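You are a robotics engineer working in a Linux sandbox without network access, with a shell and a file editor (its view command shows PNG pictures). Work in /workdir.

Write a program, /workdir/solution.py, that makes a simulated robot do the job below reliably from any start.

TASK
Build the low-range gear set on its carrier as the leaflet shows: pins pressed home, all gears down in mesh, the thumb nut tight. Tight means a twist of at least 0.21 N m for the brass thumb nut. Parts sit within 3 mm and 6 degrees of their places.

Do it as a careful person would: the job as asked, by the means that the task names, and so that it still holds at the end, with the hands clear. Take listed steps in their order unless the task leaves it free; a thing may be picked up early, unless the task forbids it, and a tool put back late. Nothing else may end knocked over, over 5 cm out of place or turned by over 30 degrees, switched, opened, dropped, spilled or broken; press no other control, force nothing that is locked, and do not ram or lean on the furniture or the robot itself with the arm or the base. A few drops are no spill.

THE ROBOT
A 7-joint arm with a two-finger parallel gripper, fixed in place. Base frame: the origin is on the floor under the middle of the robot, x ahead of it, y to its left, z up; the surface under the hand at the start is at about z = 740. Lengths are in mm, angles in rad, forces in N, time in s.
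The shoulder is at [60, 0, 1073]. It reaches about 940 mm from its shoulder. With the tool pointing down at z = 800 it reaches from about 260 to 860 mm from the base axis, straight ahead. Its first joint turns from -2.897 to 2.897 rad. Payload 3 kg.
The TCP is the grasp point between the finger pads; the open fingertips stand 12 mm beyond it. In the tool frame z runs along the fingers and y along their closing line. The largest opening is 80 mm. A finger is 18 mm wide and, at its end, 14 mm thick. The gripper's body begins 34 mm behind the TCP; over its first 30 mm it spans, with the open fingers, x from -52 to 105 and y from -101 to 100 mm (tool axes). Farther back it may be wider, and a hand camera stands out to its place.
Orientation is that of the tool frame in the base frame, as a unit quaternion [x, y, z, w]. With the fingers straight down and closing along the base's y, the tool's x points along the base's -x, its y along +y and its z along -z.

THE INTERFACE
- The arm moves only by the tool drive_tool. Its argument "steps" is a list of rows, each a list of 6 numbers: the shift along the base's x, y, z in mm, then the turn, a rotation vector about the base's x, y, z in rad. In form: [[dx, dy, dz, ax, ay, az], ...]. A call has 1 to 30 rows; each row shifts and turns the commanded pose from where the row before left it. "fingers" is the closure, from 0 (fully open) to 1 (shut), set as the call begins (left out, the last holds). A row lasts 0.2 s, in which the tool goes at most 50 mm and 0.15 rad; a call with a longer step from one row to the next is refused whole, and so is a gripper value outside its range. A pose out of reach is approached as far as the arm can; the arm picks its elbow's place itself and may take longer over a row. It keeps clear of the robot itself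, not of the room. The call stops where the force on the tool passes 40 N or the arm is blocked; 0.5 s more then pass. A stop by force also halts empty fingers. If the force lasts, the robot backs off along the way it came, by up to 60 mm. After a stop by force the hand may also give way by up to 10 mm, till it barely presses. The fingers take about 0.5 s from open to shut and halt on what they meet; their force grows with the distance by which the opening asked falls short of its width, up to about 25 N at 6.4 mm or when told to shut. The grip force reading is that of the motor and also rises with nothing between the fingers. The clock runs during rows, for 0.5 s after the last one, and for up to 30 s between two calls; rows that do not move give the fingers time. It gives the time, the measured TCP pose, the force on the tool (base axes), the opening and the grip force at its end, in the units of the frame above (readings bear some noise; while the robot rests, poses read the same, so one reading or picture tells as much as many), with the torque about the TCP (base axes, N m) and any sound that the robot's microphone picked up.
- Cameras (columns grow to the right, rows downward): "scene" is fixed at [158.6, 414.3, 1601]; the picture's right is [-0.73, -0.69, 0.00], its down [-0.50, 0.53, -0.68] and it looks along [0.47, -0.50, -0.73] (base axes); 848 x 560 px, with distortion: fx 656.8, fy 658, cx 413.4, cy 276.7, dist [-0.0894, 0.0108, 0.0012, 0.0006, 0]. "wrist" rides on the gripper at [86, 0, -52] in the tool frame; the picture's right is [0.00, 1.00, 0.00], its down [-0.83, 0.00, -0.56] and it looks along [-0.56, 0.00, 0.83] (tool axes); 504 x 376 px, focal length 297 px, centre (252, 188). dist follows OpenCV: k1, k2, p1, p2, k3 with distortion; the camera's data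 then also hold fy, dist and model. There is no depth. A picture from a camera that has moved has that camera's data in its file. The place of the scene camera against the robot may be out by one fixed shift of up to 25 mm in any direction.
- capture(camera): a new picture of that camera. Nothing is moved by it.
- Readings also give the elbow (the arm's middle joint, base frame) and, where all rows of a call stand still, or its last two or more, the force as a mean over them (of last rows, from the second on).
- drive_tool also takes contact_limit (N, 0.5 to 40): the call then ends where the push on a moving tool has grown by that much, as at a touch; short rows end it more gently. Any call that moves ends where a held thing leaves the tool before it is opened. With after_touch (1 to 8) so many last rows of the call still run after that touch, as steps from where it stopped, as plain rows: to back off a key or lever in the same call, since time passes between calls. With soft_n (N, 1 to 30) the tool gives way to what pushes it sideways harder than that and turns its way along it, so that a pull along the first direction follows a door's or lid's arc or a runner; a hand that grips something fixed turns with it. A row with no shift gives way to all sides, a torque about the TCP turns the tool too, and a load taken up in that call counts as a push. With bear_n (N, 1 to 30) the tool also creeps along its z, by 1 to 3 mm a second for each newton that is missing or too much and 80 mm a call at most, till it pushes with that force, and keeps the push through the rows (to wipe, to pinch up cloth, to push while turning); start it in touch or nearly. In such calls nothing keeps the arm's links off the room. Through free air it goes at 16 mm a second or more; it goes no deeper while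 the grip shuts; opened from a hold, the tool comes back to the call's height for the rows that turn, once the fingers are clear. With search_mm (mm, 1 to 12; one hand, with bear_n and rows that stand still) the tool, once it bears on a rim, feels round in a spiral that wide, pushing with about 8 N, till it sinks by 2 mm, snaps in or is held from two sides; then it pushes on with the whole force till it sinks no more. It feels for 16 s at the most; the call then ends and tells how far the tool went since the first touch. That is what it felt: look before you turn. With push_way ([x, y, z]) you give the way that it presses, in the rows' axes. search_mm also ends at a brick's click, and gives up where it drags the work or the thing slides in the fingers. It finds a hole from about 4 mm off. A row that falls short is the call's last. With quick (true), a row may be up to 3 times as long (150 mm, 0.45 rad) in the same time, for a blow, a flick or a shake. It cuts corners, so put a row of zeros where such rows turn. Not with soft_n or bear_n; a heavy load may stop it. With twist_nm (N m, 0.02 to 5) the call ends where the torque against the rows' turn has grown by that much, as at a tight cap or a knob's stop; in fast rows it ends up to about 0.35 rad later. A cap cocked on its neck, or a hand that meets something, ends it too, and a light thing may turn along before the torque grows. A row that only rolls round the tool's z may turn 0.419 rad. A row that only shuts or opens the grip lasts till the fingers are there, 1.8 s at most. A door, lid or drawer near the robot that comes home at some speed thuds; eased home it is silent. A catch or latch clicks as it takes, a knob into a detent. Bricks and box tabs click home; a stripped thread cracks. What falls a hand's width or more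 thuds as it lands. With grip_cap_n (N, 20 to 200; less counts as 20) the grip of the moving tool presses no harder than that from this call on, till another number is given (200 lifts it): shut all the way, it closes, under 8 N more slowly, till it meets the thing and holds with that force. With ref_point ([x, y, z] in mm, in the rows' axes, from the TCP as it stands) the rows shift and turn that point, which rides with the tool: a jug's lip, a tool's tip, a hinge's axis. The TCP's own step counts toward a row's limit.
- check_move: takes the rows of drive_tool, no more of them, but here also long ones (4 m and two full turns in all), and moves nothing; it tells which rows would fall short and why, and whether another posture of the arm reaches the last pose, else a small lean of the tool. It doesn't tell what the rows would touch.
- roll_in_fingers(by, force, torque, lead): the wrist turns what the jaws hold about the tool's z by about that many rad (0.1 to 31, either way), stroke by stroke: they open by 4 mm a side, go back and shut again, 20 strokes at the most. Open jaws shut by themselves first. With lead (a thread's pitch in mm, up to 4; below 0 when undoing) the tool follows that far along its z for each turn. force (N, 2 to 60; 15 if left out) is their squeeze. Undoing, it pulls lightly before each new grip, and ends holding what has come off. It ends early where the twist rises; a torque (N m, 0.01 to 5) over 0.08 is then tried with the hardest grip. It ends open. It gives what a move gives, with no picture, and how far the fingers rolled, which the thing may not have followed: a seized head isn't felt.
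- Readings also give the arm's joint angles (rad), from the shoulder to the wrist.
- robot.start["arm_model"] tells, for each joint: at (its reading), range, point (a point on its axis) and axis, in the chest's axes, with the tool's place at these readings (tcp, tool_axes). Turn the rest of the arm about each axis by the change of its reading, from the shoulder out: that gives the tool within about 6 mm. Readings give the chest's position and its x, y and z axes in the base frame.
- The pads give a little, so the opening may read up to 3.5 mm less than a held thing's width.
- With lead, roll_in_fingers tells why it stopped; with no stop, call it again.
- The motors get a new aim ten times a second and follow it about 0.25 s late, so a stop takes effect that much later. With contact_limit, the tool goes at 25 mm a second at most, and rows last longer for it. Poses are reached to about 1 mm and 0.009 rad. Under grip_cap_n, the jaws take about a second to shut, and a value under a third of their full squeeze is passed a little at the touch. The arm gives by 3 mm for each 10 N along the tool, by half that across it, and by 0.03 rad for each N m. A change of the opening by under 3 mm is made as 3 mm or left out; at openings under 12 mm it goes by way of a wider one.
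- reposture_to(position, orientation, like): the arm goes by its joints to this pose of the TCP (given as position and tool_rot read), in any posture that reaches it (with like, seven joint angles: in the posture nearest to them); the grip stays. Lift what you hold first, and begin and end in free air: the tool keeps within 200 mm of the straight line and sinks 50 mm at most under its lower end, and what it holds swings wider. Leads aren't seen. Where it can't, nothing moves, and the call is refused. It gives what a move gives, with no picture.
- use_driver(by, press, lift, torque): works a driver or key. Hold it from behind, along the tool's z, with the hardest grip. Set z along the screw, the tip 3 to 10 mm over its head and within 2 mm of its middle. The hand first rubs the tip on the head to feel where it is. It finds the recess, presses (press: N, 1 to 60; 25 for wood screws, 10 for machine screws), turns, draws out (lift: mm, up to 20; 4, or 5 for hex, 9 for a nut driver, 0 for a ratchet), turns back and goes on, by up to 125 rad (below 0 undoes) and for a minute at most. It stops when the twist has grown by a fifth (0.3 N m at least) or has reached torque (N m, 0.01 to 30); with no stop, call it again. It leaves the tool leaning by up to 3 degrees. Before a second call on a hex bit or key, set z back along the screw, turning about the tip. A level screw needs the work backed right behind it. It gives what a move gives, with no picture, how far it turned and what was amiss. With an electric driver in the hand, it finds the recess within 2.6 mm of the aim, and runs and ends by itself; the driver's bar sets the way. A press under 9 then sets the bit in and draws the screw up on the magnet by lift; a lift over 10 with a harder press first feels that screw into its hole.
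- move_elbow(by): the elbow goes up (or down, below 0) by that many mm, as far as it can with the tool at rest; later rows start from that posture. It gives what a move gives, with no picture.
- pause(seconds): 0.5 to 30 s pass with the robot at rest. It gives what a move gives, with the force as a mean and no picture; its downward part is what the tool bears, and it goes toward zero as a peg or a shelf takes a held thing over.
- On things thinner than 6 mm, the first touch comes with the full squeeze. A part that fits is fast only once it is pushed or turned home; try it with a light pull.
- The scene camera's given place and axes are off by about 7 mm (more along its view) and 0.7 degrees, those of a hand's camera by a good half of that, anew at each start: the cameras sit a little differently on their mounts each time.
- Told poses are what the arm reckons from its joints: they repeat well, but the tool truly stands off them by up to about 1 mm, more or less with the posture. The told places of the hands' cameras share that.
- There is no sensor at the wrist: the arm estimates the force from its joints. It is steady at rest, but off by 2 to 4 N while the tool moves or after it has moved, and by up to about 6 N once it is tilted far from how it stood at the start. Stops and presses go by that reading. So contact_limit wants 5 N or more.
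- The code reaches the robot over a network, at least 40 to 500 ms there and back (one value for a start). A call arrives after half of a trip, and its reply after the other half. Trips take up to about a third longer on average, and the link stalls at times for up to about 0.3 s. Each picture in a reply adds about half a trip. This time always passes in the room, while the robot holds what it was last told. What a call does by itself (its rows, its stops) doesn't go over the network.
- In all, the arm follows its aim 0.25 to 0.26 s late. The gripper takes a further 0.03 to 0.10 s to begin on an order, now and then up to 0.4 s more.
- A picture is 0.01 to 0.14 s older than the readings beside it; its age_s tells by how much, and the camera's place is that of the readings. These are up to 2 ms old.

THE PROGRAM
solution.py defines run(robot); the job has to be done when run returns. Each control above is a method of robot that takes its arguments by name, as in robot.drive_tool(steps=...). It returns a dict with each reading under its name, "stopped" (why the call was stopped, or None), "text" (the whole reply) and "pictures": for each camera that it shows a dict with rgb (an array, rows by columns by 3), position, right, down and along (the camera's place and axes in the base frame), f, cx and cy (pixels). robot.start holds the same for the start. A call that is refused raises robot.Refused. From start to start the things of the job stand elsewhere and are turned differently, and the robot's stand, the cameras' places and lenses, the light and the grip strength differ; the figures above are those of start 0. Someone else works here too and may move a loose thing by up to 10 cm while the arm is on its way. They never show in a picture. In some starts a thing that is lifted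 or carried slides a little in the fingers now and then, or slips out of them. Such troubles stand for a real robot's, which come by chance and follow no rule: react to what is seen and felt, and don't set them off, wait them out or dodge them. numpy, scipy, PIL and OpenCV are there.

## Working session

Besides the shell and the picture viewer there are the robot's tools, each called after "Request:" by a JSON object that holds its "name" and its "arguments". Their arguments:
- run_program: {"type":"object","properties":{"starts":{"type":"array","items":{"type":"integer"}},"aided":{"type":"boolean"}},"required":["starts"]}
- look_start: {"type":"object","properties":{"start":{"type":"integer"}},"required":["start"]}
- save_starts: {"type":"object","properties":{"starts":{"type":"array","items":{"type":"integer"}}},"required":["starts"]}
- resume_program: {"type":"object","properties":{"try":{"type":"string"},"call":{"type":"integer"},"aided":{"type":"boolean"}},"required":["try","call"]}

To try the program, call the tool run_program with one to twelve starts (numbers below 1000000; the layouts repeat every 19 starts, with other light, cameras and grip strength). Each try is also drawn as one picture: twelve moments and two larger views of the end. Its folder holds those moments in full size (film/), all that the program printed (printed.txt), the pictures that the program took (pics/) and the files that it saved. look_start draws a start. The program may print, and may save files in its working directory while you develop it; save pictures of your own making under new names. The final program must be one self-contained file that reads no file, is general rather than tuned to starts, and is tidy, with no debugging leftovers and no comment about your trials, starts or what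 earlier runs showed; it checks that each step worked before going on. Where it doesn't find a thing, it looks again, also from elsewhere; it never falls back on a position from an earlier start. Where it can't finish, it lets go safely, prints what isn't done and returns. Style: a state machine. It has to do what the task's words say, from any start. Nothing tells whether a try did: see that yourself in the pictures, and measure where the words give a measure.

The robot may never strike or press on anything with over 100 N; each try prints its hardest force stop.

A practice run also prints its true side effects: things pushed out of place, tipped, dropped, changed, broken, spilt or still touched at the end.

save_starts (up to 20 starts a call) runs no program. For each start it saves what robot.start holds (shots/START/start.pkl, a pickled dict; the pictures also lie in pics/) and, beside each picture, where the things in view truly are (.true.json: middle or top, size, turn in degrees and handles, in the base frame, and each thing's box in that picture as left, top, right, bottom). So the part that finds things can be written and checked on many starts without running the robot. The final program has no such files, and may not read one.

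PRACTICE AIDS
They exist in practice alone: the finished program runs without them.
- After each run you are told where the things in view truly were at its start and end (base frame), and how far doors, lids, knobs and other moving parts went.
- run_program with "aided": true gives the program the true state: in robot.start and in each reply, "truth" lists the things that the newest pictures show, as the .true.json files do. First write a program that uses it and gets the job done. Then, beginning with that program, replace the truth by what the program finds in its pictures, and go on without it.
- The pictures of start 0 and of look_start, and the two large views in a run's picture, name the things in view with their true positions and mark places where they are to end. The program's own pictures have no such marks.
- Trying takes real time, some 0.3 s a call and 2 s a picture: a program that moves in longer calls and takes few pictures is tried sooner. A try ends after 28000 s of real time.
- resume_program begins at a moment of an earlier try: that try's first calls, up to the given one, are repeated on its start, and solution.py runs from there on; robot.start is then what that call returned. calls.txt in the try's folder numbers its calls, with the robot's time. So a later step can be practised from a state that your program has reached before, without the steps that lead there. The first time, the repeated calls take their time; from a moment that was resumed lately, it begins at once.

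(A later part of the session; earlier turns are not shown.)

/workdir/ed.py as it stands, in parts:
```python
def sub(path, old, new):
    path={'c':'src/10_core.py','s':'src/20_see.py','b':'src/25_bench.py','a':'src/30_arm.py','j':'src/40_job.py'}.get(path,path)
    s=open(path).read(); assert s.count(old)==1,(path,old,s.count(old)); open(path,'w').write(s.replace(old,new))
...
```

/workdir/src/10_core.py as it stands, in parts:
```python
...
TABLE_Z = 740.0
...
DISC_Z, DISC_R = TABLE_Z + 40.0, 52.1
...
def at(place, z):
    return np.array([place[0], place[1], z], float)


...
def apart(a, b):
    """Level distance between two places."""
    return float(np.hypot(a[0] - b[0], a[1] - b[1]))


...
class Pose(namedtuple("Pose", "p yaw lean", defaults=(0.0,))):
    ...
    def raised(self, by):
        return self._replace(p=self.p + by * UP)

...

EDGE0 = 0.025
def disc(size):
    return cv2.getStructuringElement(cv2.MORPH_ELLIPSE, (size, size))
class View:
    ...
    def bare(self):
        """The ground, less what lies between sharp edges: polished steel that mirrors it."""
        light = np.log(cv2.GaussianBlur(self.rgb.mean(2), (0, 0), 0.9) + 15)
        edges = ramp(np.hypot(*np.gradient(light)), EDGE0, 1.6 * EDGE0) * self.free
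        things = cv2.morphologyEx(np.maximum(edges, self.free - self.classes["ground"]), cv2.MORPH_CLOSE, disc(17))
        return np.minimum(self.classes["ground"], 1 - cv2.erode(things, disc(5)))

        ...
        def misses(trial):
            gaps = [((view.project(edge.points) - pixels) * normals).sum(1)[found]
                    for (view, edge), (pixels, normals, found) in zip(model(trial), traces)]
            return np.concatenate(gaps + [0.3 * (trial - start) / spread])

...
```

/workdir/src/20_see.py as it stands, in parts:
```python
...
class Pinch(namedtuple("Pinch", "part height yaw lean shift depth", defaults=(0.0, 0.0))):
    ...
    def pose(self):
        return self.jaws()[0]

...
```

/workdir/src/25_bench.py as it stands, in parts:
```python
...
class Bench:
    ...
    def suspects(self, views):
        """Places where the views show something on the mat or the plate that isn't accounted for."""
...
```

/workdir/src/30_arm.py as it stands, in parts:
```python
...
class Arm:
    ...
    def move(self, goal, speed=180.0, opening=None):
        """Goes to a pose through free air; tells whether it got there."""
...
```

```bash
cd /workdir && cat src/25_bench.py src/30_arm.py
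```

```text
# ---------------------------------------------------------------- planning

def box_points(low, high, step):
    """Points on the faces of a box."""
    ticks = [np.linspace(a, b, int((b - a) / step) + 2) for a, b in zip(low, high)]
    points = np.stack(np.meshgrid(*ticks), -1).reshape(-1, 3)
    return points[((points == low) | (points == high)).any(1)]


# The palm, the gripper's body, its plug, the camera and the wrist, in the tool frame.
HAND = np.vstack([box_points((-18, -101, -50), (18, 101, -PALM), 8),
                  box_points((-33, -101, -100), (33, 101, -52), 10),
                  box_points((-53, -15, -100), (-28, 15, -44), 10),
                  box_points((33, -28, -90), (108, 28, -42), 10),
                  box_points((-55, -55, -260), (55, 55, -110), 35)])
FINGER = box_points((-9.5, 0, -36), (9.5, 14, FINGERTIP), 5)
FINGER[:, 1] *= 1 + (FINGERTIP - FINGER[:, 2]) / 48
NO_LOAD = np.zeros((0, 3))


def stretch(pose):
    """Distance from the shoulder to the wrist with the tool at a pose."""
    z = pose.axes[:, 2]
    span = pose.p - 207.0 * z - SHOULDER
    return float(np.hypot(span @ z, np.linalg.norm(np.cross(span, z)) - 88.0))


def within_reach(pose):
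    """The pose, drawn in towards the shoulder by as much as it is out of reach."""
    return pose._replace(p=pose.p - max(stretch(pose) - FULL_STRETCH, 0) * heading(azimuth(pose.p)))


def yaws_at(place, yaw, period):
    """The yaws that equal a given one up to a period and that the wrist can take at a place."""
    low, high = azimuth(place) + np.array(YAW_RANGE)
    return np.arange(low + (yaw - low) % period, high, period)


def gap(points, blocks, most=30.0):
    """The least distance of any point from any block."""
    return min([block.distance(points[points[:, 2] < block.top + most]).min(initial=most) for block in blocks],
               default=most)


def finger_room(pose, opening, obstacles, load=NO_LOAD):
    """The least gap between the fingers, with their load, and the obstacles."""
    points = np.vstack([(FINGER + [0, opening / 2, 0]) * [1, side, 1] for side in (-1, 1)] + [load])
    near = np.linalg.norm(points, axis=1).max() + 15
    return gap(pose.p + points @ pose.axes.T, [block for block in obstacles if block.beside(pose.p) < near])


Grasp = namedtuple("Grasp", "pinch opening room worth")


class Hold(namedtuple("Hold", "offset turn points width")):
    """A held part's foot, turn and surface in the tool frame, and the jaws' opening on it."""

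    def pose(self, foot, yaw):
        return Pose(foot - Pose(foot, yaw).axes @ self.offset, yaw)


class Bench:
    """What stands where on the table, and where the hand has room."""

    def __init__(self, centre, turn):
        self.centre, self.turn = centre, turn
        self.plate = Block(centre, PLATE_Z, (PLATE_HALF, PLATE_HALF), turn)
        self.table = self.leaflet = self.rack = None
        self.parts, self.fitted = [], []

    def is_open(self, points):
        """Whether places are on the table and off the base plate and the leaflet's stand."""
        blocks = [block for block in (self.plate, self.leaflet) if block]
        return np.all([self.table.beside(points) < 0] + [block.beside(points) > 0 for block in blocks], 0)

    def shows(self, view, point):
        ray = np.linspace(point, view.place, 40)
        hidden = self.leaflet is not None and self.leaflet.distance(ray).min() < 0
        return self.is_open(point) and np.linalg.norm(point - view.place) < 560 and not hidden

    def missing(self, wanted):
        return Counter(wanted) - Counter(part.kind for part in self.parts)

    def update(self, views, wanted):
        """Finds the furniture and the standing parts anew."""
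        if self.table is None:
            towards = azimuth(self.centre)
            self.table, self.leaflet = find_table(views, self.centre, towards + wrap(self.turn - towards, PI / 2))
        self.rack = find_rack(views, self.table, self.is_open) or self.rack
        racked = [Part(PIN, slot_foot(self.rack, slot), slot=slot) for slot in RACK_SLOTS if self.rack]
        self.parts = [part for part in self.parts if part.stray] + [pin for pin in racked if is_racked(views, pin)]
        found = [(part, view) for kind in self.missing(wanted) if kind is not PIN for view in views
                 for part in find_parts(view, kind, view.lift(view.middle, TABLE_Z), 330)
                 if part.score > kind.likeness and self.shows(view, part.foot)]
        found.sort(key=lambda f: (f[0].kind is not CROSS, apart(f[0].foot, f[1].place) / 1500 - f[0].score))
        for part, _ in found:
            if all(apart(part.foot, other.middle) > 16 + 10 * other.stray for other in self.parts):
                self.parts.append(part)

    def free_seats(self, kind):
        places = pin_places(self.centre, self.turn)[::-1] if kind.count > 1 else [self.centre]
        return [at(place, kind.seat) for place in places
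                if not any(part.kind is kind and apart(part.foot, place) < 1 for part in self.fitted)]

    def obstacles(self, but=None):
        wall = self.table.centre + (self.table.half[0] + 100) * heading(self.table.turn)
        blocks = [self.plate, self.leaflet, self.rack, Block(wall, np.inf, (100, 2000), self.table.turn),
                  Block(self.centre, RIM_Z, radius=RIM_OUTER, hole=RIM_INNER),
                  Block(self.centre, DISC_Z, radius=RIM_OUTER), Block(self.centre, SHAFT_TOP, radius=8)]
        blocks += [Block(self.centre + BOLT_CIRCLE * way, PLATE_Z + 7, radius=9)
                   for way in heading(self.turn + PI / 4 + np.arange(4) * PI / 2)]
        return [block for block in blocks if block] + [
            block for part in self.parts + self.fitted if part is not but for block in part.blocks()]

    def mark_known(self, view, margin):
        """Marks the pixels that the known things cover."""
        blocks = [block for block in self.obstacles()
                  if block is not self.plate and block.top < np.inf and block.beside(view.place) < 600]
        view.cluttered = np.max([view.cover(block.corners(margin)) for block in blocks], 0)

    def suspects(self, views):
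        """Places where the views show something on the mat or the plate that isn't accounted for."""
        grid = level_grid(at(self.table.centre, TABLE_Z + 7), max(self.table.half), 3.0)
        strange = np.zeros(grid.shape[:2], np.float32)
        for view in views:
            self.mark_known(view, 5)
            thing = (view.free - view.classes["ground"]) * (1 - view.cluttered)
            near = np.linalg.norm(grid - view.place, axis=-1) < 520
            strange = np.maximum(strange, cv2.GaussianBlur(view.sample(thing, grid), (0, 0), 1.3) * near)
        strange = ((strange > 0.5) & (self.table.beside(grid) < -15)).astype(np.uint8)
        count, labels = cv2.connectedComponents(strange)
        return [grid[labels == k].mean(0) for k in range(1, count) if np.count_nonzero(labels == k) > 12]

    def hiding_places(self):
        """Places where a fallen part may lie on, in or behind another loose thing."""
        places = [slot_foot(self.rack, slot) for slot in (-45, 45) if self.rack]
        for part in sorted(self.parts, key=lambda part: -part.kind.radius):
            if all(apart(part.middle, place) > 45 for place in places):
                places.append(part.middle)
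        return places

    def room(self, pose, opening, obstacles, load=NO_LOAD):
        """The least gap between the hand, with its load, and the obstacles; the body's gap counts half."""
        body = pose.p + HAND @ pose.axes.T
        least = gap(body, [block for block in obstacles if block.beside(pose.p) < (300 if block.top > CARRY_Z else 170)])
        return min(body[:, 2].min() - TABLE_Z, least, least / 2, finger_room(pose, opening, obstacles, load))

    def plan_views(self, place):
        """Up to four poses from which the camera sees a place from different sides."""
        obstacles = self.obstacles()
        for height in (140.0, 200.0, 290.0):
            poses = [Pose(at(place - (0.67 * height - 51) * heading(yaw), TABLE_Z + height), yaw)
                     for yaw in yaws_at(place, azimuth(place), PI / 4)]
            poses = [pose for pose in poses if stretch(pose) < FULL_STRETCH and self.room(pose, MAX_OPENING, obstacles) > 8]
            if len(poses) >= 3:
                break
        return [poses[k] for k in np.linspace(0, len(poses) - 1, min(len(poses), 4)).round().astype(int)]

    def rate(self, pinch, play, obstacles):
        """The grasp with that much play between the jaws, and what it is worth."""
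        pose, span = pinch.jaws()
        opening = span + play
        room = min(self.room(pose, opening, obstacles), 10 * (FULL_STRETCH - stretch(pose)), MAX_OPENING - opening - 1.5)
        for width in np.arange(pinch.width, opening, 16) if pinch.part.stray and room > -1 else ():
            room = min(room, max(finger_room(pose, width, obstacles), -1))
        worth = min(room, 10) + 4 * min(room - 3, 0) + 10 * min(room, 0) + 0.1 * play + min(play - 9, 0)
        if pinch.depth:
            x, _, z = (pinch.point - pose.p) @ pose.axes
            bite = min(PAD - abs(x), FINGERTIP - z)
            worth += 6 * min(bite - 4, 0) + 20 * min(bite - 1, 0)
        return Grasp(pinch, opening, room, worth - pinch.drawbacks - max(stretch(pose) - EASY_STRETCH, 0) / 3)

    def plan_grasp(self, part):
        """The best grasp on a part, or None: a plain one if there is room for it."""
        obstacles = self.obstacles(but=part)
        best = Grasp(None, 0.0, -np.inf, -np.inf)
        for pinch in sorted(part.pinches(), key=lambda pinch: pinch.drawbacks):
            if best.worth > min(11.8 - pinch.drawbacks, 9):
                break
            best = max([best] + [self.rate(pinch, play, obstacles) for play in (18, 9)], key=lambda grasp: grasp.worth)
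        if best.room < 1:
            best = max(best, self.search_grasp(part, obstacles), key=lambda grasp: grasp.worth)
        return best if best.room > -1.5 else None

    def search_grasp(self, part, obstacles):
        """Seeks any hold on a cramped part, by random trials that close in on the best ones."""
        towards = azimuth(part.foot)
        low = np.array([3, towards + YAW_RANGE[0], min(LEANS), -7, -3, 4])
        high = np.array([part.kind.height - 3, towards + YAW_RANGE[1], max(LEANS), 7, 11, 9])
        trials, kept = RANDOM.uniform(low, high, (700, 6)), []
        for spread in np.geomspace(0.2, 0.02, 14):
            kept += [(self.rate(Pinch(part, *trial[:5]), trial[5], obstacles), trial) for trial in trials]
            kept = sorted(kept, key=lambda entry: -entry[0].worth)[:20]
            steps = RANDOM.normal(size=(100, 6)) * spread * np.minimum(high - low, [99, 1.5, 99, 99, 99, 99])
            trials = np.clip(np.repeat([trial for _, trial in kept], 5, 0) + steps, low, high)
        return kept[0][0]

    def is_gripped(self, part, grasp, opening):
        """Whether jaws that have shut to an opening hold the part, and nothing else with it."""
        pose, span = grasp.pinch.jaws()
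        if not part.stray:
            return abs(opening - span) < 3
        touch_nothing = finger_room(pose, opening - 5, self.obstacles(but=part)) > min(grasp.room, 0) - 0.6
        return touch_nothing and min(grasp.pinch.width, part.kind.width) - 4 < opening < span + 7

    def plan_parking(self, grasp, hold):
        """The pose that sets a held part down, upright if it can, at the nearest roomy spot, and that spot."""
        obstacles, part = self.obstacles(), grasp.pinch.part
        lean, _ = grasp.pinch.parking
        spots = at(SHOULDER, TABLE_Z) + np.vstack([distance * heading(azimuth(part.foot) + np.arange(-1.5, 1.5, 0.05))
                                                   for distance in range(510 if lean < -0.7 else 420, 640, 30)])
        gaps = np.min([block.beside(spots) - (60 if block.top > RIM_Z else 0) for block in obstacles]
                      + [-self.table.beside(spots) - 60], 0) - np.abs(part.kind.shell()).max()
        plans = []
        for spot in spots[np.argsort(0.03 * np.linalg.norm(spots - part.foot, axis=1) - np.minimum(gaps, 45))][:120]:
            for yaw in sorted(azimuth(spot) + np.array([-PI, PI]) / 2, key=lambda yaw: abs(yaw - grasp.pinch.yaw)):
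                load, hand = (points @ Pose(spot, yaw, lean).axes.T for points in (hold.points, HAND))
                pose = Pose(spot - at(load.mean(0), min(load[:, 2].min(), hand[:, 2].min() - 4)), yaw, lean)
                plans.append((self.room(pose.raised(3), grasp.opening, obstacles, hold.points), pose, spot))
                if plans[-1][0] > 6:
                    return pose, spot
        return max(plans, key=lambda plan: plan[0])[1:]

    def route(self, start, goal, opening, load=NO_LOAD):
        """Poses from start to goal: up, across at the lowest height that clears everything, and down."""
        obstacles = self.obstacles()
        lowest = TABLE_Z + 45 + load[:, 2].max() if len(load) else CARRY_Z
        for z in np.arange(lowest, SURVEY_Z + 15, 15):
            corners = [within_reach(pose.level(max(z, pose.p[2]))) for pose in (start, goal)]
            wanted = np.clip(min(self.room(pose, opening, obstacles, load) for pose in corners) - 1, 6, 12)
            if all(self.room(within_reach(pose), opening, obstacles, load) > wanted
                   for pose in between(*corners, 15, 0.15)):
                break
        return corners + [goal]


# ---------------------------------------------------------------- the arm

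class Arm:
    """Moves the tool to poses, and keeps its commanded pose and the latest readings."""

    ROW_TIME, ROW_TURN, ROWS = 0.2, 0.14, 30
    STILL = [0.0] * 6

    def __init__(self, robot):
        self.robot = robot
        self.reading = robot.start
        self.mount, self.cast = np.zeros(6), 1.0
        self.aim = self.measured()
        self.heard = []

    @property
    def tcp(self):
        return np.array(self.reading["position"], float)

    @property
    def axes(self):
        return Rotation.from_quat(self.reading["tool_rot"]).as_matrix()

    @property
    def opening(self):
        return self.reading["grip_width"]

    def measured(self):
        """The measured pose, its yaw unwound by the last joint's angle."""
        axes = self.axes
        yaw = np.arctan2(-axes[0, 1], axes[1, 1])
        unwound = azimuth(self.tcp) - self.reading["joint angles"][6]
        return Pose(self.tcp, unwound + wrap(yaw - unwound), np.arctan2(-axes[2, 0], -axes[2, 2]))

    def note(self, reading):
        self.reading = reading
        self.heard += re.findall("snap|pop", str(reading.get("heard")))

    def look(self):
        view = View(self.robot.capture(camera="wrist")["pictures"]["wrist"], self.mount, self.cast)
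        view.hide_fingers(self.tcp, self.axes, self.opening)
        return view

    def drive(self, rows, **options):
        """Runs rows; tells whether they ran to their end."""
        for first in range(0, len(rows), self.ROWS):
            self.note(self.robot.drive_tool(steps=rows[first:first + self.ROWS], **options))
            if self.reading["stopped"]:
                return False
        return True

    def rows(self, goal, speed):
        """Rows to a pose, in the robot's steps of 0.1 mm so that no rounding adds up."""
        *way, _ = between(self.aim, goal, speed * self.ROW_TIME, self.ROW_TURN)
        poses = [self.aim, *map(within_reach, way), goal]
        return [np.r_[b.p.round(1) - a.p.round(1), Rotation.from_matrix(b.axes @ a.axes.T).as_rotvec()].tolist()
                for a, b in zip(poses, poses[1:])]

    def move(self, goal, speed=180.0, opening=None):
        """Goes to a pose through free air; tells whether it got there."""
        options = {} if opening is None else {"fingers": 1 - opening / MAX_OPENING}
        done = self.drive(self.rows(goal, speed) + [self.STILL], **options)
        miss = np.linalg.norm(self.tcp - goal.p)
        exact = done and miss < 1.2 and np.abs(self.axes - goal.axes).max() < 0.015
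        self.aim = goal if exact else self.measured()
        return done and miss < 8

    def follow(self, path, **options):
        """Goes from pose to pose for as long as it gets to each."""
        return all(self.move(pose, **options) for pose in path
                   if len(between(self.aim, pose, 1, 0.01)) > 1 or pose is path[-1])

    def push(self, goal, limit, speed):
        """Goes straight to a pose, or till the push has grown by `limit`; tells whether it touched."""
        way = goal.p - self.aim.p
        touched = not self.drive(self.rows(goal, speed), contact_limit=limit)
        short = touched * (goal.p - self.tcp) @ way / max(way @ way, 0.01)
        self.aim = goal._replace(p=goal.p - short * way)
        return touched

    def lower(self, z, limit, speed=20.0):
        return self.push(self.aim.level(z), limit, speed)

    @property
    def crooked(self):
        """Whether the elbow has wandered off the plane of shoulder and hand."""
        return abs(self.reading["joint angles"][2]) > 0.65

    def straighten(self):
        joints, towards = self.reading["joint angles"], azimuth(self.tcp)
        like = [towards, 0.3, 0.0, joints[3], 0.0, joints[5], towards - self.aim.yaw]
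        with suppress(self.robot.Refused):
            self.note(self.robot.reposture_to(position=self.reading["position"],
                                              orientation=self.reading["tool_rot"], like=like))
            self.aim = self.measured()

    def set_opening(self, opening):
        self.drive([self.STILL] * 2, fingers=1 - opening / MAX_OPENING)

    def feel_in(self, force):
        """Feels round for the hole under the held part and pushes it in."""
        self.drive([self.STILL] * 3, bear_n=force, search_mm=4)
        self.aim = self.measured()

    def screw(self):
        """Runs the nut between the open jaws down its thread; tells whether it began to bind."""
        self.note(self.robot.roll_in_fingers(by=20, lead=NUT_PITCH, torque=0.3))
        self.aim = self.measured()
        return bool(self.reading["stopped"])

    def twist(self, pose, opening, torque):
        """Grips at a pose and turns clockwise; tells whether it met that torque."""
        self.move(pose)
        self.set_opening(0)
        met = not self.drive([[0, 0, 0, 0, 0, -0.05]] * 24, twist_nm=torque)
        self.aim = self.measured()
        self.set_opening(opening)
        return met
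```

```bash
cd /workdir && cat src/40_job.py
```

```text
# ---------------------------------------------------------------- the job

class Stuck(Exception):
    """The job can't go on."""


class Job:
    """The state machine: each state is a method that returns the next one."""

    def __init__(self, robot):
        self.robot = robot
        self.arm = Arm(robot)
        self.todo = [kind for kind in BUILD_ORDER for _ in range(kind.count)]
        self.tries = Counter()
        self.bench = None
        self.carrier_views = []     # the carrier from all round, as last built up
        self.suspects = []          # places where a missing part may be
        self.loose = []             # places of the pins to be pressed
        self.part = self.grasp = self.hold = None
        self.target = self.place = None     # the part's seat, and where the arm reckons it from above
        self.upset = False          # whether the part may have shifted in the jaws

    def run(self):
        state = self.locate_carrier
        try:
            while state:
                state = state()
        except (Stuck, self.robot.Refused) as why:
            self.give_up(why)

    # ------------------------------------------------------------ steps that the states share

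    def count_try(self, what, most):
        """Counts the tries at something for the part in turn, and gives up after the most."""
        key = (what, len(self.todo))
        self.tries[key] += 1
        if self.tries[key] > most:
            raise Stuck(f"too many tries to {what}")
        return self.tries[key]

    def tidy_posture(self):
        arm, bench = self.arm, self.bench
        high = arm.aim.level(max(arm.aim.p[2], CARRY_Z + 20))
        if arm.crooked and bench.room(high.raised(-50), arm.opening, bench.obstacles()) > 10 and arm.move(high):
            arm.straighten()

    def travel(self, goal, opening):
        """Takes the empty hand to a pose; tells whether it got there."""
        up, *path = self.bench.route(self.arm.aim, goal, opening)
        if not self.arm.move(up, speed=120):
            return False
        self.tidy_posture()
        return self.arm.follow(path, opening=opening)

    def convey(self, goal):
        """Takes the held part to a pose; tells whether both got there."""
        path = self.bench.route(self.arm.aim, goal, self.arm.opening, self.hold.points)
        return self.arm.follow(path, speed=100) and self.holding()

    def holding(self):
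        return self.hold is not None and abs(self.arm.opening - self.hold.width) < 3

    def look_round(self, centre):
        """Views of the carrier from four sides."""
        arm, views = self.arm, {}
        yaws = azimuth(centre) + np.array([-1.5, 0.0, 1.5, 3.0])
        for yaw in yaws if arm.aim.yaw < yaws.mean() else yaws[::-1]:
            arm.move(Pose(at(centre, ROUND_Z), yaw), opening=MAX_OPENING)
            views[yaw] = arm.look()
        return [views[yaw] for yaw in yaws]

    def yaw_over(self, place):
        """The yaw over a pin's place that keeps the shaft on the camera's side of the hand."""
        middle = azimuth(place) + np.mean(YAW_RANGE)
        outward = np.arctan2(*(place - self.bench.centre)[1::-1])
        return middle + np.clip(wrap(outward - middle), *(YAW_RANGE - np.mean(YAW_RANGE)))

    def over_seat(self):
        """The pose that holds the part high over its seat, turned as it has to go on."""
        kind, yaw = self.part.kind, azimuth(self.target) + np.mean(YAW_RANGE)
        if kind.count > 1:
            yaw = self.yaw_over(self.target)
        elif kind is not NUT:
            yaw += wrap(self.bench.turn - (self.hold.turn if kind is CROSS else 0) - yaw, PI / 2)
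        return self.hold.pose(at(self.target, SHAFT_TOP + 20 + 0.3 * kind.radius), yaw)

    def feel_top(self, pose, opening):
        """Touches the part in its seat from above; tells how much too high it lies."""
        arm, kind = self.arm, self.part.kind
        touch = kind.seat + kind.height + FINGERTIP
        arm.move(arm.aim.level(pose.p[2]), speed=100)
        arm.move(pose, opening=opening)
        arm.lower(touch - 2, 8, 12)
        return arm.tcp[2] - touch

    # ------------------------------------------------------------ states: finding things

    def locate_carrier(self):
        """Finds the base plate, from the scene camera or else from the hand, and measures the carrier."""
        arm, tries = self.arm, self.count_try("find the carrier", 8)
        if tries == 1:
            plate = find_plate(View(self.robot.start["pictures"]["scene"]))
        else:
            towards = (-1) ** tries * ((tries - 1) // 2) * 0.7
            arm.follow([arm.aim.level(SURVEY_Z), Pose(at(SHOULDER + 450 * heading(towards), SURVEY_Z), towards)])
            plate = find_plate(arm.look())
        if plate:
            towards = azimuth(plate[0])
            arm.move(Pose(at(plate[0] - 100 * heading(towards), SURVEY_Z), towards))
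            overview = arm.look()
            plate = find_plate(overview)
        if not plate:
            return self.locate_carrier
        views = self.look_round(plate[0])
        centre, turn, mount, share = fit_carrier([overview] + views, plate[0])
        self.share = share
        if share < 0.35:
            return self.locate_carrier
        grey = np.median([view.sample(view.rgb, (centre + 25 * spokes(60))[None]) for view in views], (0, 1, 2))
        arm.mount, arm.cast = mount, grey / grey.mean()
        self.bench = Bench(centre, turn)
        self.carrier_views = self.look_round(centre)
        return self.survey

    def survey(self):
        """Looks the table over for the loose parts, from other places each time."""
        arm, bench = self.arm, self.bench
        shift = self.count_try("find the parts", 10) % 3 - 1
        last, views = arm.tcp, []
        arm.move(arm.aim.level(SURVEY_Z))
        for distance, swing in SURVEY_STOPS:
            towards = azimuth(bench.centre) + swing + 0.15 * shift
            arm.move(Pose(at(SHOULDER + (distance + 25 * abs(shift)) * heading(towards), SURVEY_Z), towards),
                     opening=MAX_OPENING)
            views.append(arm.look())
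            if arm.crooked:
                arm.straighten()
        bench.update(views, self.todo)
        self.suspects = [place for places in (bench.suspects(views) + [bench.centre], bench.hiding_places())
                         for place in sorted(places, key=lambda place: apart(place, last))]
        return self.examine

    def examine(self):
        """Seeks the parts that aren't standing anywhere, by close looks at where they may be."""
        arm, bench = self.arm, self.bench
        missing = bench.missing(self.todo)
        if not (missing and self.suspects):
            return self.choose
        place, reach, views = self.suspects.pop(0), 50, []
        if apart(place, bench.centre) > RIM_OUTER:
            views = [arm.look() for pose in bench.plan_views(place) if self.travel(pose, MAX_OPENING)]
            for view in views:
                bench.mark_known(view, 2)
                discount_rack(view, bench.rack)
        elif self.travel(Pose(at(bench.centre, CARRY_Z), azimuth(bench.centre)), MAX_OPENING):
            place, reach, views = bench.centre, 75, self.look_round(bench.centre)
            for view, earlier in zip(views, self.carrier_views):
                view.compare_with(earlier)
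        relief = Relief(bench.obstacles(), place, reach + 110)
        fits = [fit_pose(views, kind, place, reach, relief) for kind in missing if views]
        part = max(fits, key=lambda fit: fit.score, default=None)
        self.seen = part
        if part is None or part.score < 0.45:
            return self.examine
        for seat in bench.free_seats(part.kind) if part.kind is self.todo[0] and part.axis[2] > 0.98 else ():
            if apart(part.foot, seat) < 3.5 and part.foot[2] < seat[2] + (14 if part.kind in (PIN, NUT) else 4):
                self.part, self.target, self.place = part, seat, seat
                return self.adopt
        bench.parts.append(part)
        return self.examine

    def doubt(self):
        """The part isn't as it seemed: has its place examined."""
        self.bench.parts.remove(self.part)
        self.suspects = [at(self.part.middle, TABLE_Z + 10)]
        return self.examine

    def choose(self):
        """Chooses the next part in the leaflet's order: a fallen one first, then the easiest."""
        if not self.todo:
            return self.finish
        plans = [(part, self.bench.plan_grasp(part)) for part in self.bench.parts if part.kind is self.todo[0]]
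        plans = [(part, grasp) for part, grasp in plans if grasp]
        if not plans:
            self.bench.parts = [part for part in self.bench.parts if part.kind is not self.todo[0]]
            return self.survey
        self.part, self.grasp = max(plans, key=lambda plan: 40 * (plan[0].stray or plan[0] is self.part)
                                    + min(plan[1].room, 10) - 20 * abs(plan[1].pinch.lean))
        return self.sight

    def sight(self):
        """Goes over the part and measures its place afresh."""
        self.count_try("get hold of the part", 20)
        arm, bench, part, kind = self.arm, self.bench, self.part, self.part.kind
        if not self.travel(self.grasp.pinch.pose.raised(95 if kind is RING else 50), self.grasp.opening):
            return self.survey
        if part.stray:
            return self.pick
        view = arm.look()
        if part.slot is not None:
            rack, share = fit_rack([view], bench.rack)
            part.foot = slot_foot(rack, part.slot)
            if share < 0.3 or not is_racked([view], part):
                return self.survey
        else:
            seen = [p for p in find_parts(view, kind, part.foot, 20)
                    if p.score > kind.likeness and apart(p.foot, part.foot) < 12]
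            if not seen:
                return self.doubt
            part.foot, part.turn = seen[0].foot, seen[0].turn
            refine(view, part)
        return self.pick

    # ------------------------------------------------------------ states: handling a part

    def pick(self):
        """Grips the part and lifts it; one that doesn't then hang upright is first set down again."""
        arm, pinch, opening = self.arm, self.grasp.pinch, self.grasp.opening
        part, pose = pinch.part, pinch.pose
        arm.move(pose.raised(50 if part.stray else 30), speed=120)
        if arm.lower(pose.p[2], 8) and arm.tcp[2] > pose.p[2] + 3:
            return self.doubt
        arm.set_opening(0)
        if not self.bench.is_gripped(self.part, self.grasp, arm.opening):
            arm.set_opening(opening)
            return self.doubt
        offset = (part.foot - arm.tcp) @ arm.axes
        offset[1] = -RING_WALL if part.kind is RING else 0.0
        self.hold = Hold(offset, part.turn - arm.measured().yaw, (part.points - arm.tcp) @ arm.axes, arm.opening)
        self.upset = part.stray and (part.foot[2] > TABLE_Z + 1 or part.axis[2] < 1)
        self.bench.parts.remove(self.part)
        if not (arm.move(pose.raised(25), speed=60) and self.holding()):
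            return self.recover
        return self.park if pose.lean or self.upset else self.carry

    def park(self):
        """Sets the held part down on the open table, to take it anew."""
        arm, kind = self.arm, self.part.kind
        pose, spot = self.bench.plan_parking(self.grasp, self.hold)
        if pose.lean < -0.7:
            if not self.convey(Pose(at(pose.p, SHAFT_TOP), pose.yaw)):
                return self.recover
            self.tidy_posture()
        if not self.convey(pose.raised(22)):
            return self.recover
        arm.lower(pose.p[2] - 1, 6, 10)
        arm.set_opening(MAX_OPENING if kind is CROSS else self.grasp.opening)
        if kind is CROSS:
            arm.push(pose._replace(p=pose.p - 70 * pose.axes[:, 2]), 15, 25)
        self.part, self.hold = Part(kind, spot, self.hold.turn + pose.yaw), None
        self.bench.parts.append(self.part)
        _, stands = self.grasp.pinch.parking
        return self.choose if stands and not (self.upset and kind in (PIN, BUSH, CROSS)) else self.doubt

    def recover(self):
        """The part has slipped or met something: parks it or, if it is gone, seeks it."""
        self.count_try("carry the part", 10)
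        self.upset = True
        if self.holding():
            return self.park
        self.arm.set_opening(self.grasp.opening)
        self.hold = None
        return self.survey

    def carry(self):
        """Carries the part low over the table, and rises only beside the carrier."""
        bench, kind = self.bench, self.part.kind
        self.target = bench.free_seats(kind)[0]
        over = self.over_seat()
        share = min((PLATE_HALF + 50 + kind.radius) / max(apart(self.part.foot, bench.centre), 1), 1)
        beside = self.hold.pose(at(bench.centre + share * (self.part.foot - bench.centre), TABLE_Z), over.yaw)
        low = bench.route(self.arm.aim, beside, self.arm.opening, self.hold.points)[1]
        return self.align if self.convey(low) and self.convey(over) else self.recover

    def align(self):
        """Measures the carrier from where the hand is, and brings the part just over its seat."""
        arm, bench, kind = self.arm, self.bench, self.part.kind
        self.place = self.target + refit_carrier(arm.look(), bench.centre) - bench.centre
        near = self.hold.pose(at(self.place, kind.entry + 20), arm.aim.yaw)
        return self.fit if arm.move(near, speed=100) and self.holding() else self.recover

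    def fit(self):
        """Lowers the held part as far as the hand can go, feeling for the hole or the mesh on the way."""
        arm, kind = self.arm, self.part.kind
        grip, yaw = self.hold.offset[2], arm.aim.yaw
        lowest = kind.seat + grip - 1.5
        enough = kind.seat + grip + min(11, 0.55 * (kind.entry - kind.seat))
        if kind.count == 1 and lowest < OVER_SHAFT_Z:
            lowest, enough = OVER_SHAFT_Z, OVER_SHAFT_Z + 1.5
        if kind is NUT:
            enough = SHAFT_TOP + grip - 3
        twists = (0, 1, -1, 0.5, -0.5) if kind in (PLANET, RING) else (0, 0)
        for twist in twists[1:] if self.tries["seat the part", len(self.todo)] else twists:
            if twist:
                arm.move(arm.aim.level(max(arm.tcp[2] + 3, PIN_TOP - 6 + grip)), speed=40)
                arm.move(self.hold.pose(self.place, yaw + 2.1 * twist / kind.radius).level(arm.aim.p[2]))
            arm.lower(lowest, 10, 12)
            if arm.tcp[2] > kind.entry + grip + 6:
                break
            if arm.tcp[2] > enough and kind is not RING and self.holding():
                arm.feel_in(10)
            if not self.holding():
                break
            if arm.tcp[2] < enough:
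                arm.set_opening(kind.width + 9)
                return self.tighten if kind is NUT else self.check_seat
        return self.recover

    def adopt(self):
        """A part has fallen onto its own seat: goes over it as if it had just been put there."""
        kind = self.part.kind
        self.hold = Hold(np.array([0, -RING_WALL * (kind is RING), kind.grip]), 0.0, kind.shell(), kind.width)
        return self.check_seat if self.travel(self.over_seat(), kind.width + 9) else self.survey

    def check_seat(self):
        """Feels whether the part lies in its seat, and takes hold of it again if it doesn't."""
        arm, bench, kind = self.arm, self.bench, self.part.kind
        held, highs = arm.aim, [0.0]
        if kind is RING:
            across = Pose(2 * self.place - held.p, held.yaw)
            highs = [self.feel_top(pose.level(CLEAR_Z), 0) for pose in (across, held)]
        elif kind in (SUN, PLANET, CROSS, NUT):
            highs = [self.feel_top(held.raised(20), 21)]
        self.highs = highs
        arm.move(arm.aim.level(CLEAR_Z), speed=100)
        if max(highs) > 2:
            tries = self.count_try("seat the part", 11)
            arm.set_opening(kind.width + 9)
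            if kind is NUT:
                return self.tighten
            arm.lower(max(kind.seat + highs[-1] + self.hold.offset[2], OVER_SHAFT_Z * (kind.count == 1)), 8)
            arm.set_opening(0)
            arm.move(arm.aim.level(max(arm.tcp[2], PIN_TOP - 6 + kind.grip)), speed=30)
            return self.fit if tries % 3 and self.holding() else self.recover
        bench.fitted.append(Part(kind, self.target, bench.turn))
        self.todo.pop(0)
        self.hold = None
        if kind is PIN or "pop" in arm.heard or not self.todo:
            self.loose = [self.target] if kind in (PIN, BUSH) else list(pin_places(bench.centre, bench.turn))
        return self.press_pins

    def press_pins(self):
        """Presses new pins, and those that may have popped loose, home with the shut fingers."""
        arm = self.arm
        arm.heard.clear()
        if not self.loose:
            return self.record
        place = self.loose[-1]
        depth, slant = PRESSES[(self.count_try(f"press pin {len(self.loose)} home", 30) - 1) % len(PRESSES)]
        top = Pose(at(place, PIN_TOP + FINGERTIP), self.yaw_over(place))
        over, under = (top._replace(p=top.p + by * (UP + slant * heading(azimuth(place)))) for by in (5, -depth))
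        arm.move(over.level(CLEAR_Z), opening=0)
        arm.move(over, speed=60)
        arm.push(under, 36, 8)
        home = arm.tcp[2] < top.p[2] + 1.5 or "snap" in arm.heard
        arm.move(over.level(CLEAR_Z), speed=100)
        if home and "pop" not in arm.heard:
            self.loose.pop()
        return self.press_pins

    def record(self):
        """Notes how the carrier looks now, so that a part that falls into it can be told from the rest."""
        if self.todo:
            self.carrier_views = self.look_round(self.bench.centre)
        return self.choose

    def tighten(self):
        """Runs the nut down, pulls it firm with the hardest grip, and tries whether it bears the twist."""
        arm, tries = self.arm, self.count_try("tighten the nut", 8)
        grip = Pose(at(self.place, NUT.seat + NUT.grip + 0.5), azimuth(self.place) + np.mean(YAW_RANGE))
        arm.move(grip.raised(9 if tries == 1 else 6))
        if not arm.screw() and tries < 3:
            return self.tighten
        met = [arm.twist(grip, NUT.width + 9, torque) for torque in (NUT_FIRM, NUT_FIRM, NUT_PROOF, NUT_PROOF)]
        return self.check_seat if all(met[2:]) else self.tighten

    # ------------------------------------------------------------ ends

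    def finish(self):
        self.arm.move(self.arm.aim.level(SURVEY_Z))
        print("The gear set is built.")

    def give_up(self, why):
        """Puts down what the hand holds, moves clear and tells what is left."""
        with suppress(self.robot.Refused):
            if self.holding():
                self.park()
            self.arm.set_opening(min(self.arm.opening + 9, MAX_OPENING))
            self.arm.move(self.arm.aim.level(SURVEY_Z))
        left = [f"{count} x {kind.name} to fit" for kind, count in Counter(self.todo).items()]
        print(f"Stopped: {why}. Not done:", ", ".join(left + ["pins to press home"] * bool(self.loose)))


def run(robot):
    Job(robot).run()
```

```bash
cd /workdir && cat ed.py spy.py exp4.py mk.sh mk4.sh last.sh rep.py lg.py t24.py; head -c 600 exp4_tab.py
```

```text
def sub(path, old, new):
    path={'c':'src/10_core.py','s':'src/20_see.py','b':'src/25_bench.py','a':'src/30_arm.py','j':'src/40_job.py'}.get(path,path)
    s=open(path).read(); assert s.count(old)==1,(path,old,s.count(old)); open(path,'w').write(s.replace(old,new))
def between(path, a, b, new):
    path={'c':'src/10_core.py','s':'src/20_see.py','b':'src/25_bench.py','a':'src/30_arm.py','j':'src/40_job.py'}.get(path,path)
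    s=open(path).read(); i=s.index(a); k=s.index(b,i) if b else len(s); open(path,'w').write(s[:i]+new+s[k:])

import pickle as _pk, time as _tm, traceback as _tb
np.set_printoptions(precision=1, suppress=True, linewidth=200)
class Spy:
    def __init__(s, r):
        s._r = r; s.start = r.start; s.Refused = r.Refused; s.log = []; s.tag = ''; s.info = {}; s.truth = []; s._add('start', {}, r.start)
    def _add(s, name, kw, rep):
        d = {k: v for k, v in rep.items() if k != 'pictures'}
        d['pictures'] = {c: {**p, 'rgb': cv2.imencode('.png', np.asarray(p['rgb']))[1]} for c, p in rep.get('pictures', {}).items()}
        d['info'] = _pk.loads(_pk.dumps(s.info))
        if name == 'reposture_to': print('      ok reposture', np.array(rep['position']) - kw['position'], s.log[-1][3].get('joint angles'), rep['joint angles'], rep['time_s'] - s.log[-1][3].get('time_s', 0))
        if name == 'capture': s.truth = rep.get('truth') or []; s.at = s.last
        if 'tool_rot' in rep: s.last = rep
        s.log.append((name, s.tag, kw, d))
        if name != 'start' and (rep.get('stopped') or 'heard' in rep.get('text', '')):
            print('      #%d' % (len(s.log) - 1), {k: v for k, v in kw.items() if k != 'steps'}, rep.get('position'), rep.get('contact_force'), rep.get('grip_width'), str(rep['stopped']).split(': ')[-1].replace('the force on the tool ','')[:30], rep.get('heard', ''))
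    def __getattr__(s, name):
        f = getattr(s._r, name)
        def g(**kw):
            rep = f(**kw); s._add(name, kw, rep); return rep
        return g
    def nearest(s, kind, ref):
        T = sorted([t for t in s.truth if t['name'] == _NM.get(kind.name, kind.name)], key=lambda t: np.linalg.norm(t['centre'] - ref))
        return T[0] if T else None
_NM = {'pin': 'planet pin', 'bush': 'bronze bush', 'thumb nut': 'brass thumb nut'}
def _inhand(job):
    arm = job.arm; ref = np.array(job.robot.at['position']) + arm.axes @ job.hold.offset + job.part.kind.height / 2 * UP
    t = job.robot.nearest(job.part.kind, ref)
    return ((t['centre'] - ref) @ arm.axes, t['tilt']) if t else (np.zeros(3), -1)
def _blk(b): return b and (b.centre, b.top, b.half, b.turn, b.radius, b.wedge)
HOOK = None; _t0 = _tm.time()
def run(robot):
    spy = Spy(robot); job = Job(spy); state = job.locate_carrier; arm = job.arm
    def info():
        B = job.bench
        spy.info = dict(mount=arm.mount, cast=arm.cast, kind=job.part and job.part.kind.name, foot=job.part and job.part.foot, hold=job.hold and tuple(job.hold)[:2], target=job.target, centre=B and B.centre, turn=B and B.turn, left=len(job.todo))
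        if B and B.table and spy.tag in ('survey', 'examine', 'sight', 'pick'):
            spy.info.update(table=_blk(B.table), leaflet=_blk(B.leaflet), rack=_blk(B.rack), parts=[(p.kind.name, p.foot, p.turn, p.score, p.slot, p.stray, p.axis) for p in B.parts], fitted=[(p.kind.name, p.foot) for p in B.fitted], suspects=list(job.suspects), todo=[k.name for k in job.todo])
    try:
        while state:
            name = spy.tag = state.__name__; info(); job.seen = job.pressed = job.highs = None
            print('%4.0f #%d' % (_tm.time() - _t0, len(spy.log) - 1), name, job.todo[0].name if job.todo else '', len(job.todo), *((job.part.foot, np.array([*job.grasp.pinch[2:4], job.grasp.room])) if name == 'pick' else (job.hold.offset, arm.opening) if name in ('carry', 'fit', 'park') else ()))
            state = state(); nxt = state and state.__name__
            if name == 'align': print('      truth inhand %s tilt %d' % _inhand(job))
            if job.seen:
                p = job.seen; t = spy.nearest(p.kind, p.middle)
                print('      seen', p.kind.name, p.middle, 'tilt %.0f score %.2f' % (np.degrees(np.arccos(p.axis[2])), p.score), 'true', t and (t['centre'], t['tilt']))
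            if name == 'locate_carrier': print('      ok share', job.share)
            if job.pressed: print('      ok press', job.pressed['position'][2], job.pressed['contact_force'][2])
            if job.highs and job.highs != [0.0]: print('      ok highs' if max(job.highs) < 2 else '      HIGH', np.array(job.highs))
            if nxt == 'recover' and arm.opening < 3:
                spy.tag = 'x_lost'; spy.capture(camera='scene'); known = [p.middle for p in job.bench.parts + job.bench.fitted]
                print('      FELL', [(t['centre'], t['tilt']) for t in spy.truth if t['name'] == _NM.get(job.part.kind.name, job.part.kind.name) and all(np.linalg.norm(t['centre'] - k) > 8 for k in known)], 'from', job.part.foot, 'centre', job.bench.centre)
            if len(spy.log) > 2600: print('too long'); break
            if HOOK: state = HOOK(job, name, state)
    except Exception: print(_tb.format_exc())
    finally:
        _pk.dump(spy.log, open('log.pkl', 'wb')); print(' ' * 3000)

import os as _os
_seed = int.from_bytes(_os.urandom(3), 'big'); _R = np.random.default_rng(_seed); NDROP = 3; LEFT = 0
def _resume(self):
    s = self.robot.start
    pos, centre, turn, mount, cast, left, _ = min(TAB, key=lambda t: np.linalg.norm(np.array(t[0]) - s['position']) + 100 * np.linalg.norm(np.array(t[6]) - s['joint angles']))
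    left = LEFT or left; self.arm.move(self.arm.aim.level(max(self.arm.aim.p[2], 930)))
    self.arm.mount, self.arm.cast = np.array(mount), np.array(cast); self.bench = B = Bench(np.array(centre), turn)
    while len(self.todo) > left:
        kind = self.todo.pop(0); B.fitted.append(Part(kind, B.free_seats(kind)[0], turn))
    self.share = _seed; self.drops = 0; self.left0 = left; self.since = 0
    self.record(); return self.survey
_resume.__name__ = 'locate_carrier'; Job.locate_carrier = _resume
def HOOK(job, name, state):
    arm = job.arm
    if state and state.__name__ == 'record' and job.drops >= NDROP: return None
    if len(job.robot.log) - job.since > 170: print('      NOT RECOVERED'); return None
    if name == 'carry' and state.__name__ == 'align':
        if job.drops: job.robot.tag = 'x_again'; arm.look(); print('      RECOVERED %s tilt %d' % _inhand(job))
        if job.drops >= NDROP: job.since = len(job.robot.log); return state
        job.drops += 1; job.tries.clear(); job.since = len(job.robot.log)
        way = heading(_R.uniform(0, 2 * PI)) * _R.choice([0, _R.uniform(0, 30), _R.uniform(5, 30), _R.uniform(10, 40)])
        way *= -1 if (job.target - job.bench.centre) @ way > 0 else 1; job.robot.tag = 'x_drop'; arm.move(arm.aim._replace(p=arm.aim.p + way)); arm.set_opening(arm.opening + 5); arm.set_opening(0)
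        job.robot.tag = 'x_lost'; arm.look(); T = list(job.robot.truth); job.robot.capture(camera='scene'); known = [p.middle for p in job.bench.parts + job.bench.fitted if p.kind is job.part.kind]
        print('      DROP', way, {(tuple((t['centre'] - job.bench.centre).round().tolist()), t['tilt']) for t in T + job.robot.truth if t['name'] == _NM.get(job.part.kind.name, job.part.kind.name) and all(np.linalg.norm(t['centre'] - k) > 8 for k in known)}, 'centre', job.bench.centre)
        return job.recover
    return state
cd /workdir; cat src/*.py spy.py > solution.py; python3 -c "import solution"
cd /workdir; cat src/*.py spy.py exp4_tab.py exp4.py > solution.py; echo "$1" >> solution.py; python3 -c "import solution"
ls -d /workdir/runs/* | tail -1
import sys,glob,re
# compact report: only unusual events
for d in sorted(sum([glob.glob('/workdir/runs/'+a+('' if '_' in a else '_*')) for a in sys.argv[1:]],[])):
    print('==',d[14:]); cur=''; out=[]; pops={}
    for l in open(d+'/printed.txt'):
        l=l.rstrip()
        if not l: continue
        m=re.match(r' *(\d+) #(\d+) (\w+) (.*?) ?(\d+)( |$)',l)
        if m:
            st,kind,left=m[3],m[4].replace(' gear','').split(' ')[-1],m[5]; cur=f'{st} {kind}{left}'
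            if st not in('locate_carrier','calibrate','choose','sight','pick','carry','align','fit','check_seat','press_pins','tighten','finish','record','examine') and not(st=='survey' and int(m[2])<20): print(f'  #{m[2]} {cur}')
            continue
        s=l.strip()
        if s.startswith('truth'):
            v=[float(x) for x in re.findall(r'-?\d+\.?\d*',s.split('[')[1])]
            if max(map(abs,v[:3]))>2.4 or v[3]>2: print('  ',cur,s[6:])
        elif s.startswith('refit') or s.startswith('ok '): pass
        elif s.startswith('#'):
            if 'pop' in s: pops.setdefault(st+' '+kind,[]).append(s.split()[0])
            if 'changed by' in s or 'None' in s or "twist at the wrist" in s or "it sank and" in s or "torque grew" in s: continue
            print('  ',cur,re.sub(r"[{}',]",'',s)[:150])
        else: print('  ',cur,s[:170])
    print('   pops:',{k:' '.join(v) for k,v in pops.items()})
from dev import *
for a in sys.argv[1:]:
    d,lo,hi=a.split(':'); L=pickle.load(open('runs/'+d+'/log.pkl','rb')); print(d)
    for i in range(int(lo),int(hi)+1):
        n,t,kw,r=L[i]
        if 'position' not in r: print(i,t,n); continue
        A=Rotation.from_quat(r['tool_rot']).as_matrix()
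        print(i,t,len(kw.get('steps',[])),r['position'],'y%.2f l%.2f'%(np.arctan2(-A[0,1],A[1,1]),np.arctan2(-A[2,0],-A[2,2])),np.round(r['joint angles'],1).tolist(),r['contact_force'],r['grip_width'],(r['stopped'] or '')[18:50],r.get('heard',''),[k+str(r[k]) for k in r if 'short' in k or 'reach' in k] or '')
from t23 import *
# re-evaluate every logged examination
def cases(d):
    V=load(d); L=pickle.load(open(d+'/log.pkl','rb')); CC={G[0].i:R for G,R in carrier_cases(d)}
    for G in groups(V):
        inf=G[0].info; B=bench_of(inf); place=at(np.mean([v.tcp-(0.67*(v.tcp[2]-740)-51)*v.tool[:,0] for v in G],0),750); reach=50
        for v in G: B.mark_known(v,2)
        if G[0].i in CC:
            place,reach=B.centre,75
            for v,r in zip(G,CC[G[0].i]): v.compare_with(r)
        else:
            for v in G: discount_rack(v,B.rack)
        yield G,B,place,reach,B.missing([KN[k] for k in inf['todo']])
if __name__=='__main__':
  for a in sys.argv[1:]:
    d,*r=a.split(':'); print(d)
    for G,B,place,reach,miss in cases('runs/'+d):
        if r and not int(r[0])<=G[0].i<=int(r[1]): continue
        for k in miss:
            t0=time.time(); p=fit_pose(G,k,place,reach,Relief(B.obstacles(),place,reach+110))
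            known=[q.middle for q in B.parts+B.fitted if q.kind is k]
            T=[t for v in G for t in v.truth or [] if NT.get(t['name']) is k and all(np.linalg.norm(t['centre']-q)>8 for q in known)]
            t=min(T,key=lambda t:np.linalg.norm(t['centre']-p.middle),default=None)
            e=np.linalg.norm(p.middle-t['centre']) if t else 99; g=gap(p.points,[b for b in B.obstacles() if b is not B.plate])
            print(' ','TRUE ' if e<6 else 'near ' if e<50 else 'false',d[:3],G[0].i,len(G),k.name.split()[-1][:5],'C' if reach>50 else '-','%.2f'%p.score,'gap %.0f'%g,*(('err %.1f'%e,'tilt %.0f/%.0f'%(np.degrees(np.arccos(p.axis[2])),t['tilt'])) if e<50 else (p.middle.round(),)))

TAB = [([639.5, 148.3, 876.8], [610.81, 119.39, 780.0], 1.5728, [2.082, 3.146, -1.53, 1.059, -4.247, -4.177], [0.9380999803543091, 1.0120999813079834, 1.0498000383377075], 16, [0.003, 0.428, 0.253, 2.04, -0.169, 0.689, -0.426]), ([639.2, 91.2, 877.2], [610.81, 119.39, 780.0], 1.5728, [2.082, 3.146, -1.53, 1.059, -4.247, -4.177], [0.9380999803543091, 1.0120999813079834, 1.0498000383377075], 15, [0.265, 0.391, -0.108, 2.08, 0.044, 0.681, 0.909]), ([584.0, 91.2, 876.6], [610.81, 119.39, 780.0], 1.5728, [2.082, 3.146, -1.53, 1.059, -4.247, -4.177], [0.9380999803543091, 1.0120999813079834, 1.04980
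```

```bash
cd /workdir && cp -r src src_v4 && python3 - <<'E'
from ed import *
sub('c','EDGE0 = 0.025\n','')
sub('c','EDGE0, 1.6 * EDGE0','0.025, 0.04')
sub('j','''        self.loose = []             # places of the pins to be pressed
''','''        self.misses = []            # places where a fallen part seemed to be, but couldn't be taken
        self.loose = []             # places of the pins to be pressed
''')
sub('j','''        if part is None or part.score < 0.45:
''','''        if part is None or part.score < self.least_score(part.middle, compared=place is bench.centre):
''')
sub('j','''    def feel_top(self, pose, opening):''','''    def least_score(self, place, compared):
        """The score from which a fallen part is believed to be at a place: less, the longer it has been sought."""
        if any(apart(place, miss) < 10 for miss in self.misses):
            return 0.55
        if compared and apart(place, self.bench.centre) < DISC_R:
            return 0.2
        return max(0.6 - 0.08 * self.tries["find the parts", len(self.todo)], 0.3)

    def feel_top(self, pose, opening):''')
sub('j','''        self.suspects = [at(self.part.middle, TABLE_Z + 10)]
        return self.examine
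''','''        if self.part.stray:
            self.misses.append(self.part.middle)
        else:
            self.suspects.clear()
        self.suspects.insert(0, at(self.part.middle, TABLE_Z + 10))
        return self.examine
''')
sub('j','max(0.6 - 0.08 * self.tries["find the parts", len(self.todo)], 0.3)','np.clip(0.6 - 0.08 * self.tries["find the parts", len(self.todo)], 0.3, 0.5)')
sub('j','''        self.bench.parts.remove(self.part)
        if not (arm.move(pose.raised(25)''','''        self.bench.parts.remove(self.part)
        self.misses.clear()
        if not (arm.move(pose.raised(25)''')
E
sh mk.sh; awk 'length>120' src/*.py | wc -l
```

```text
5
```

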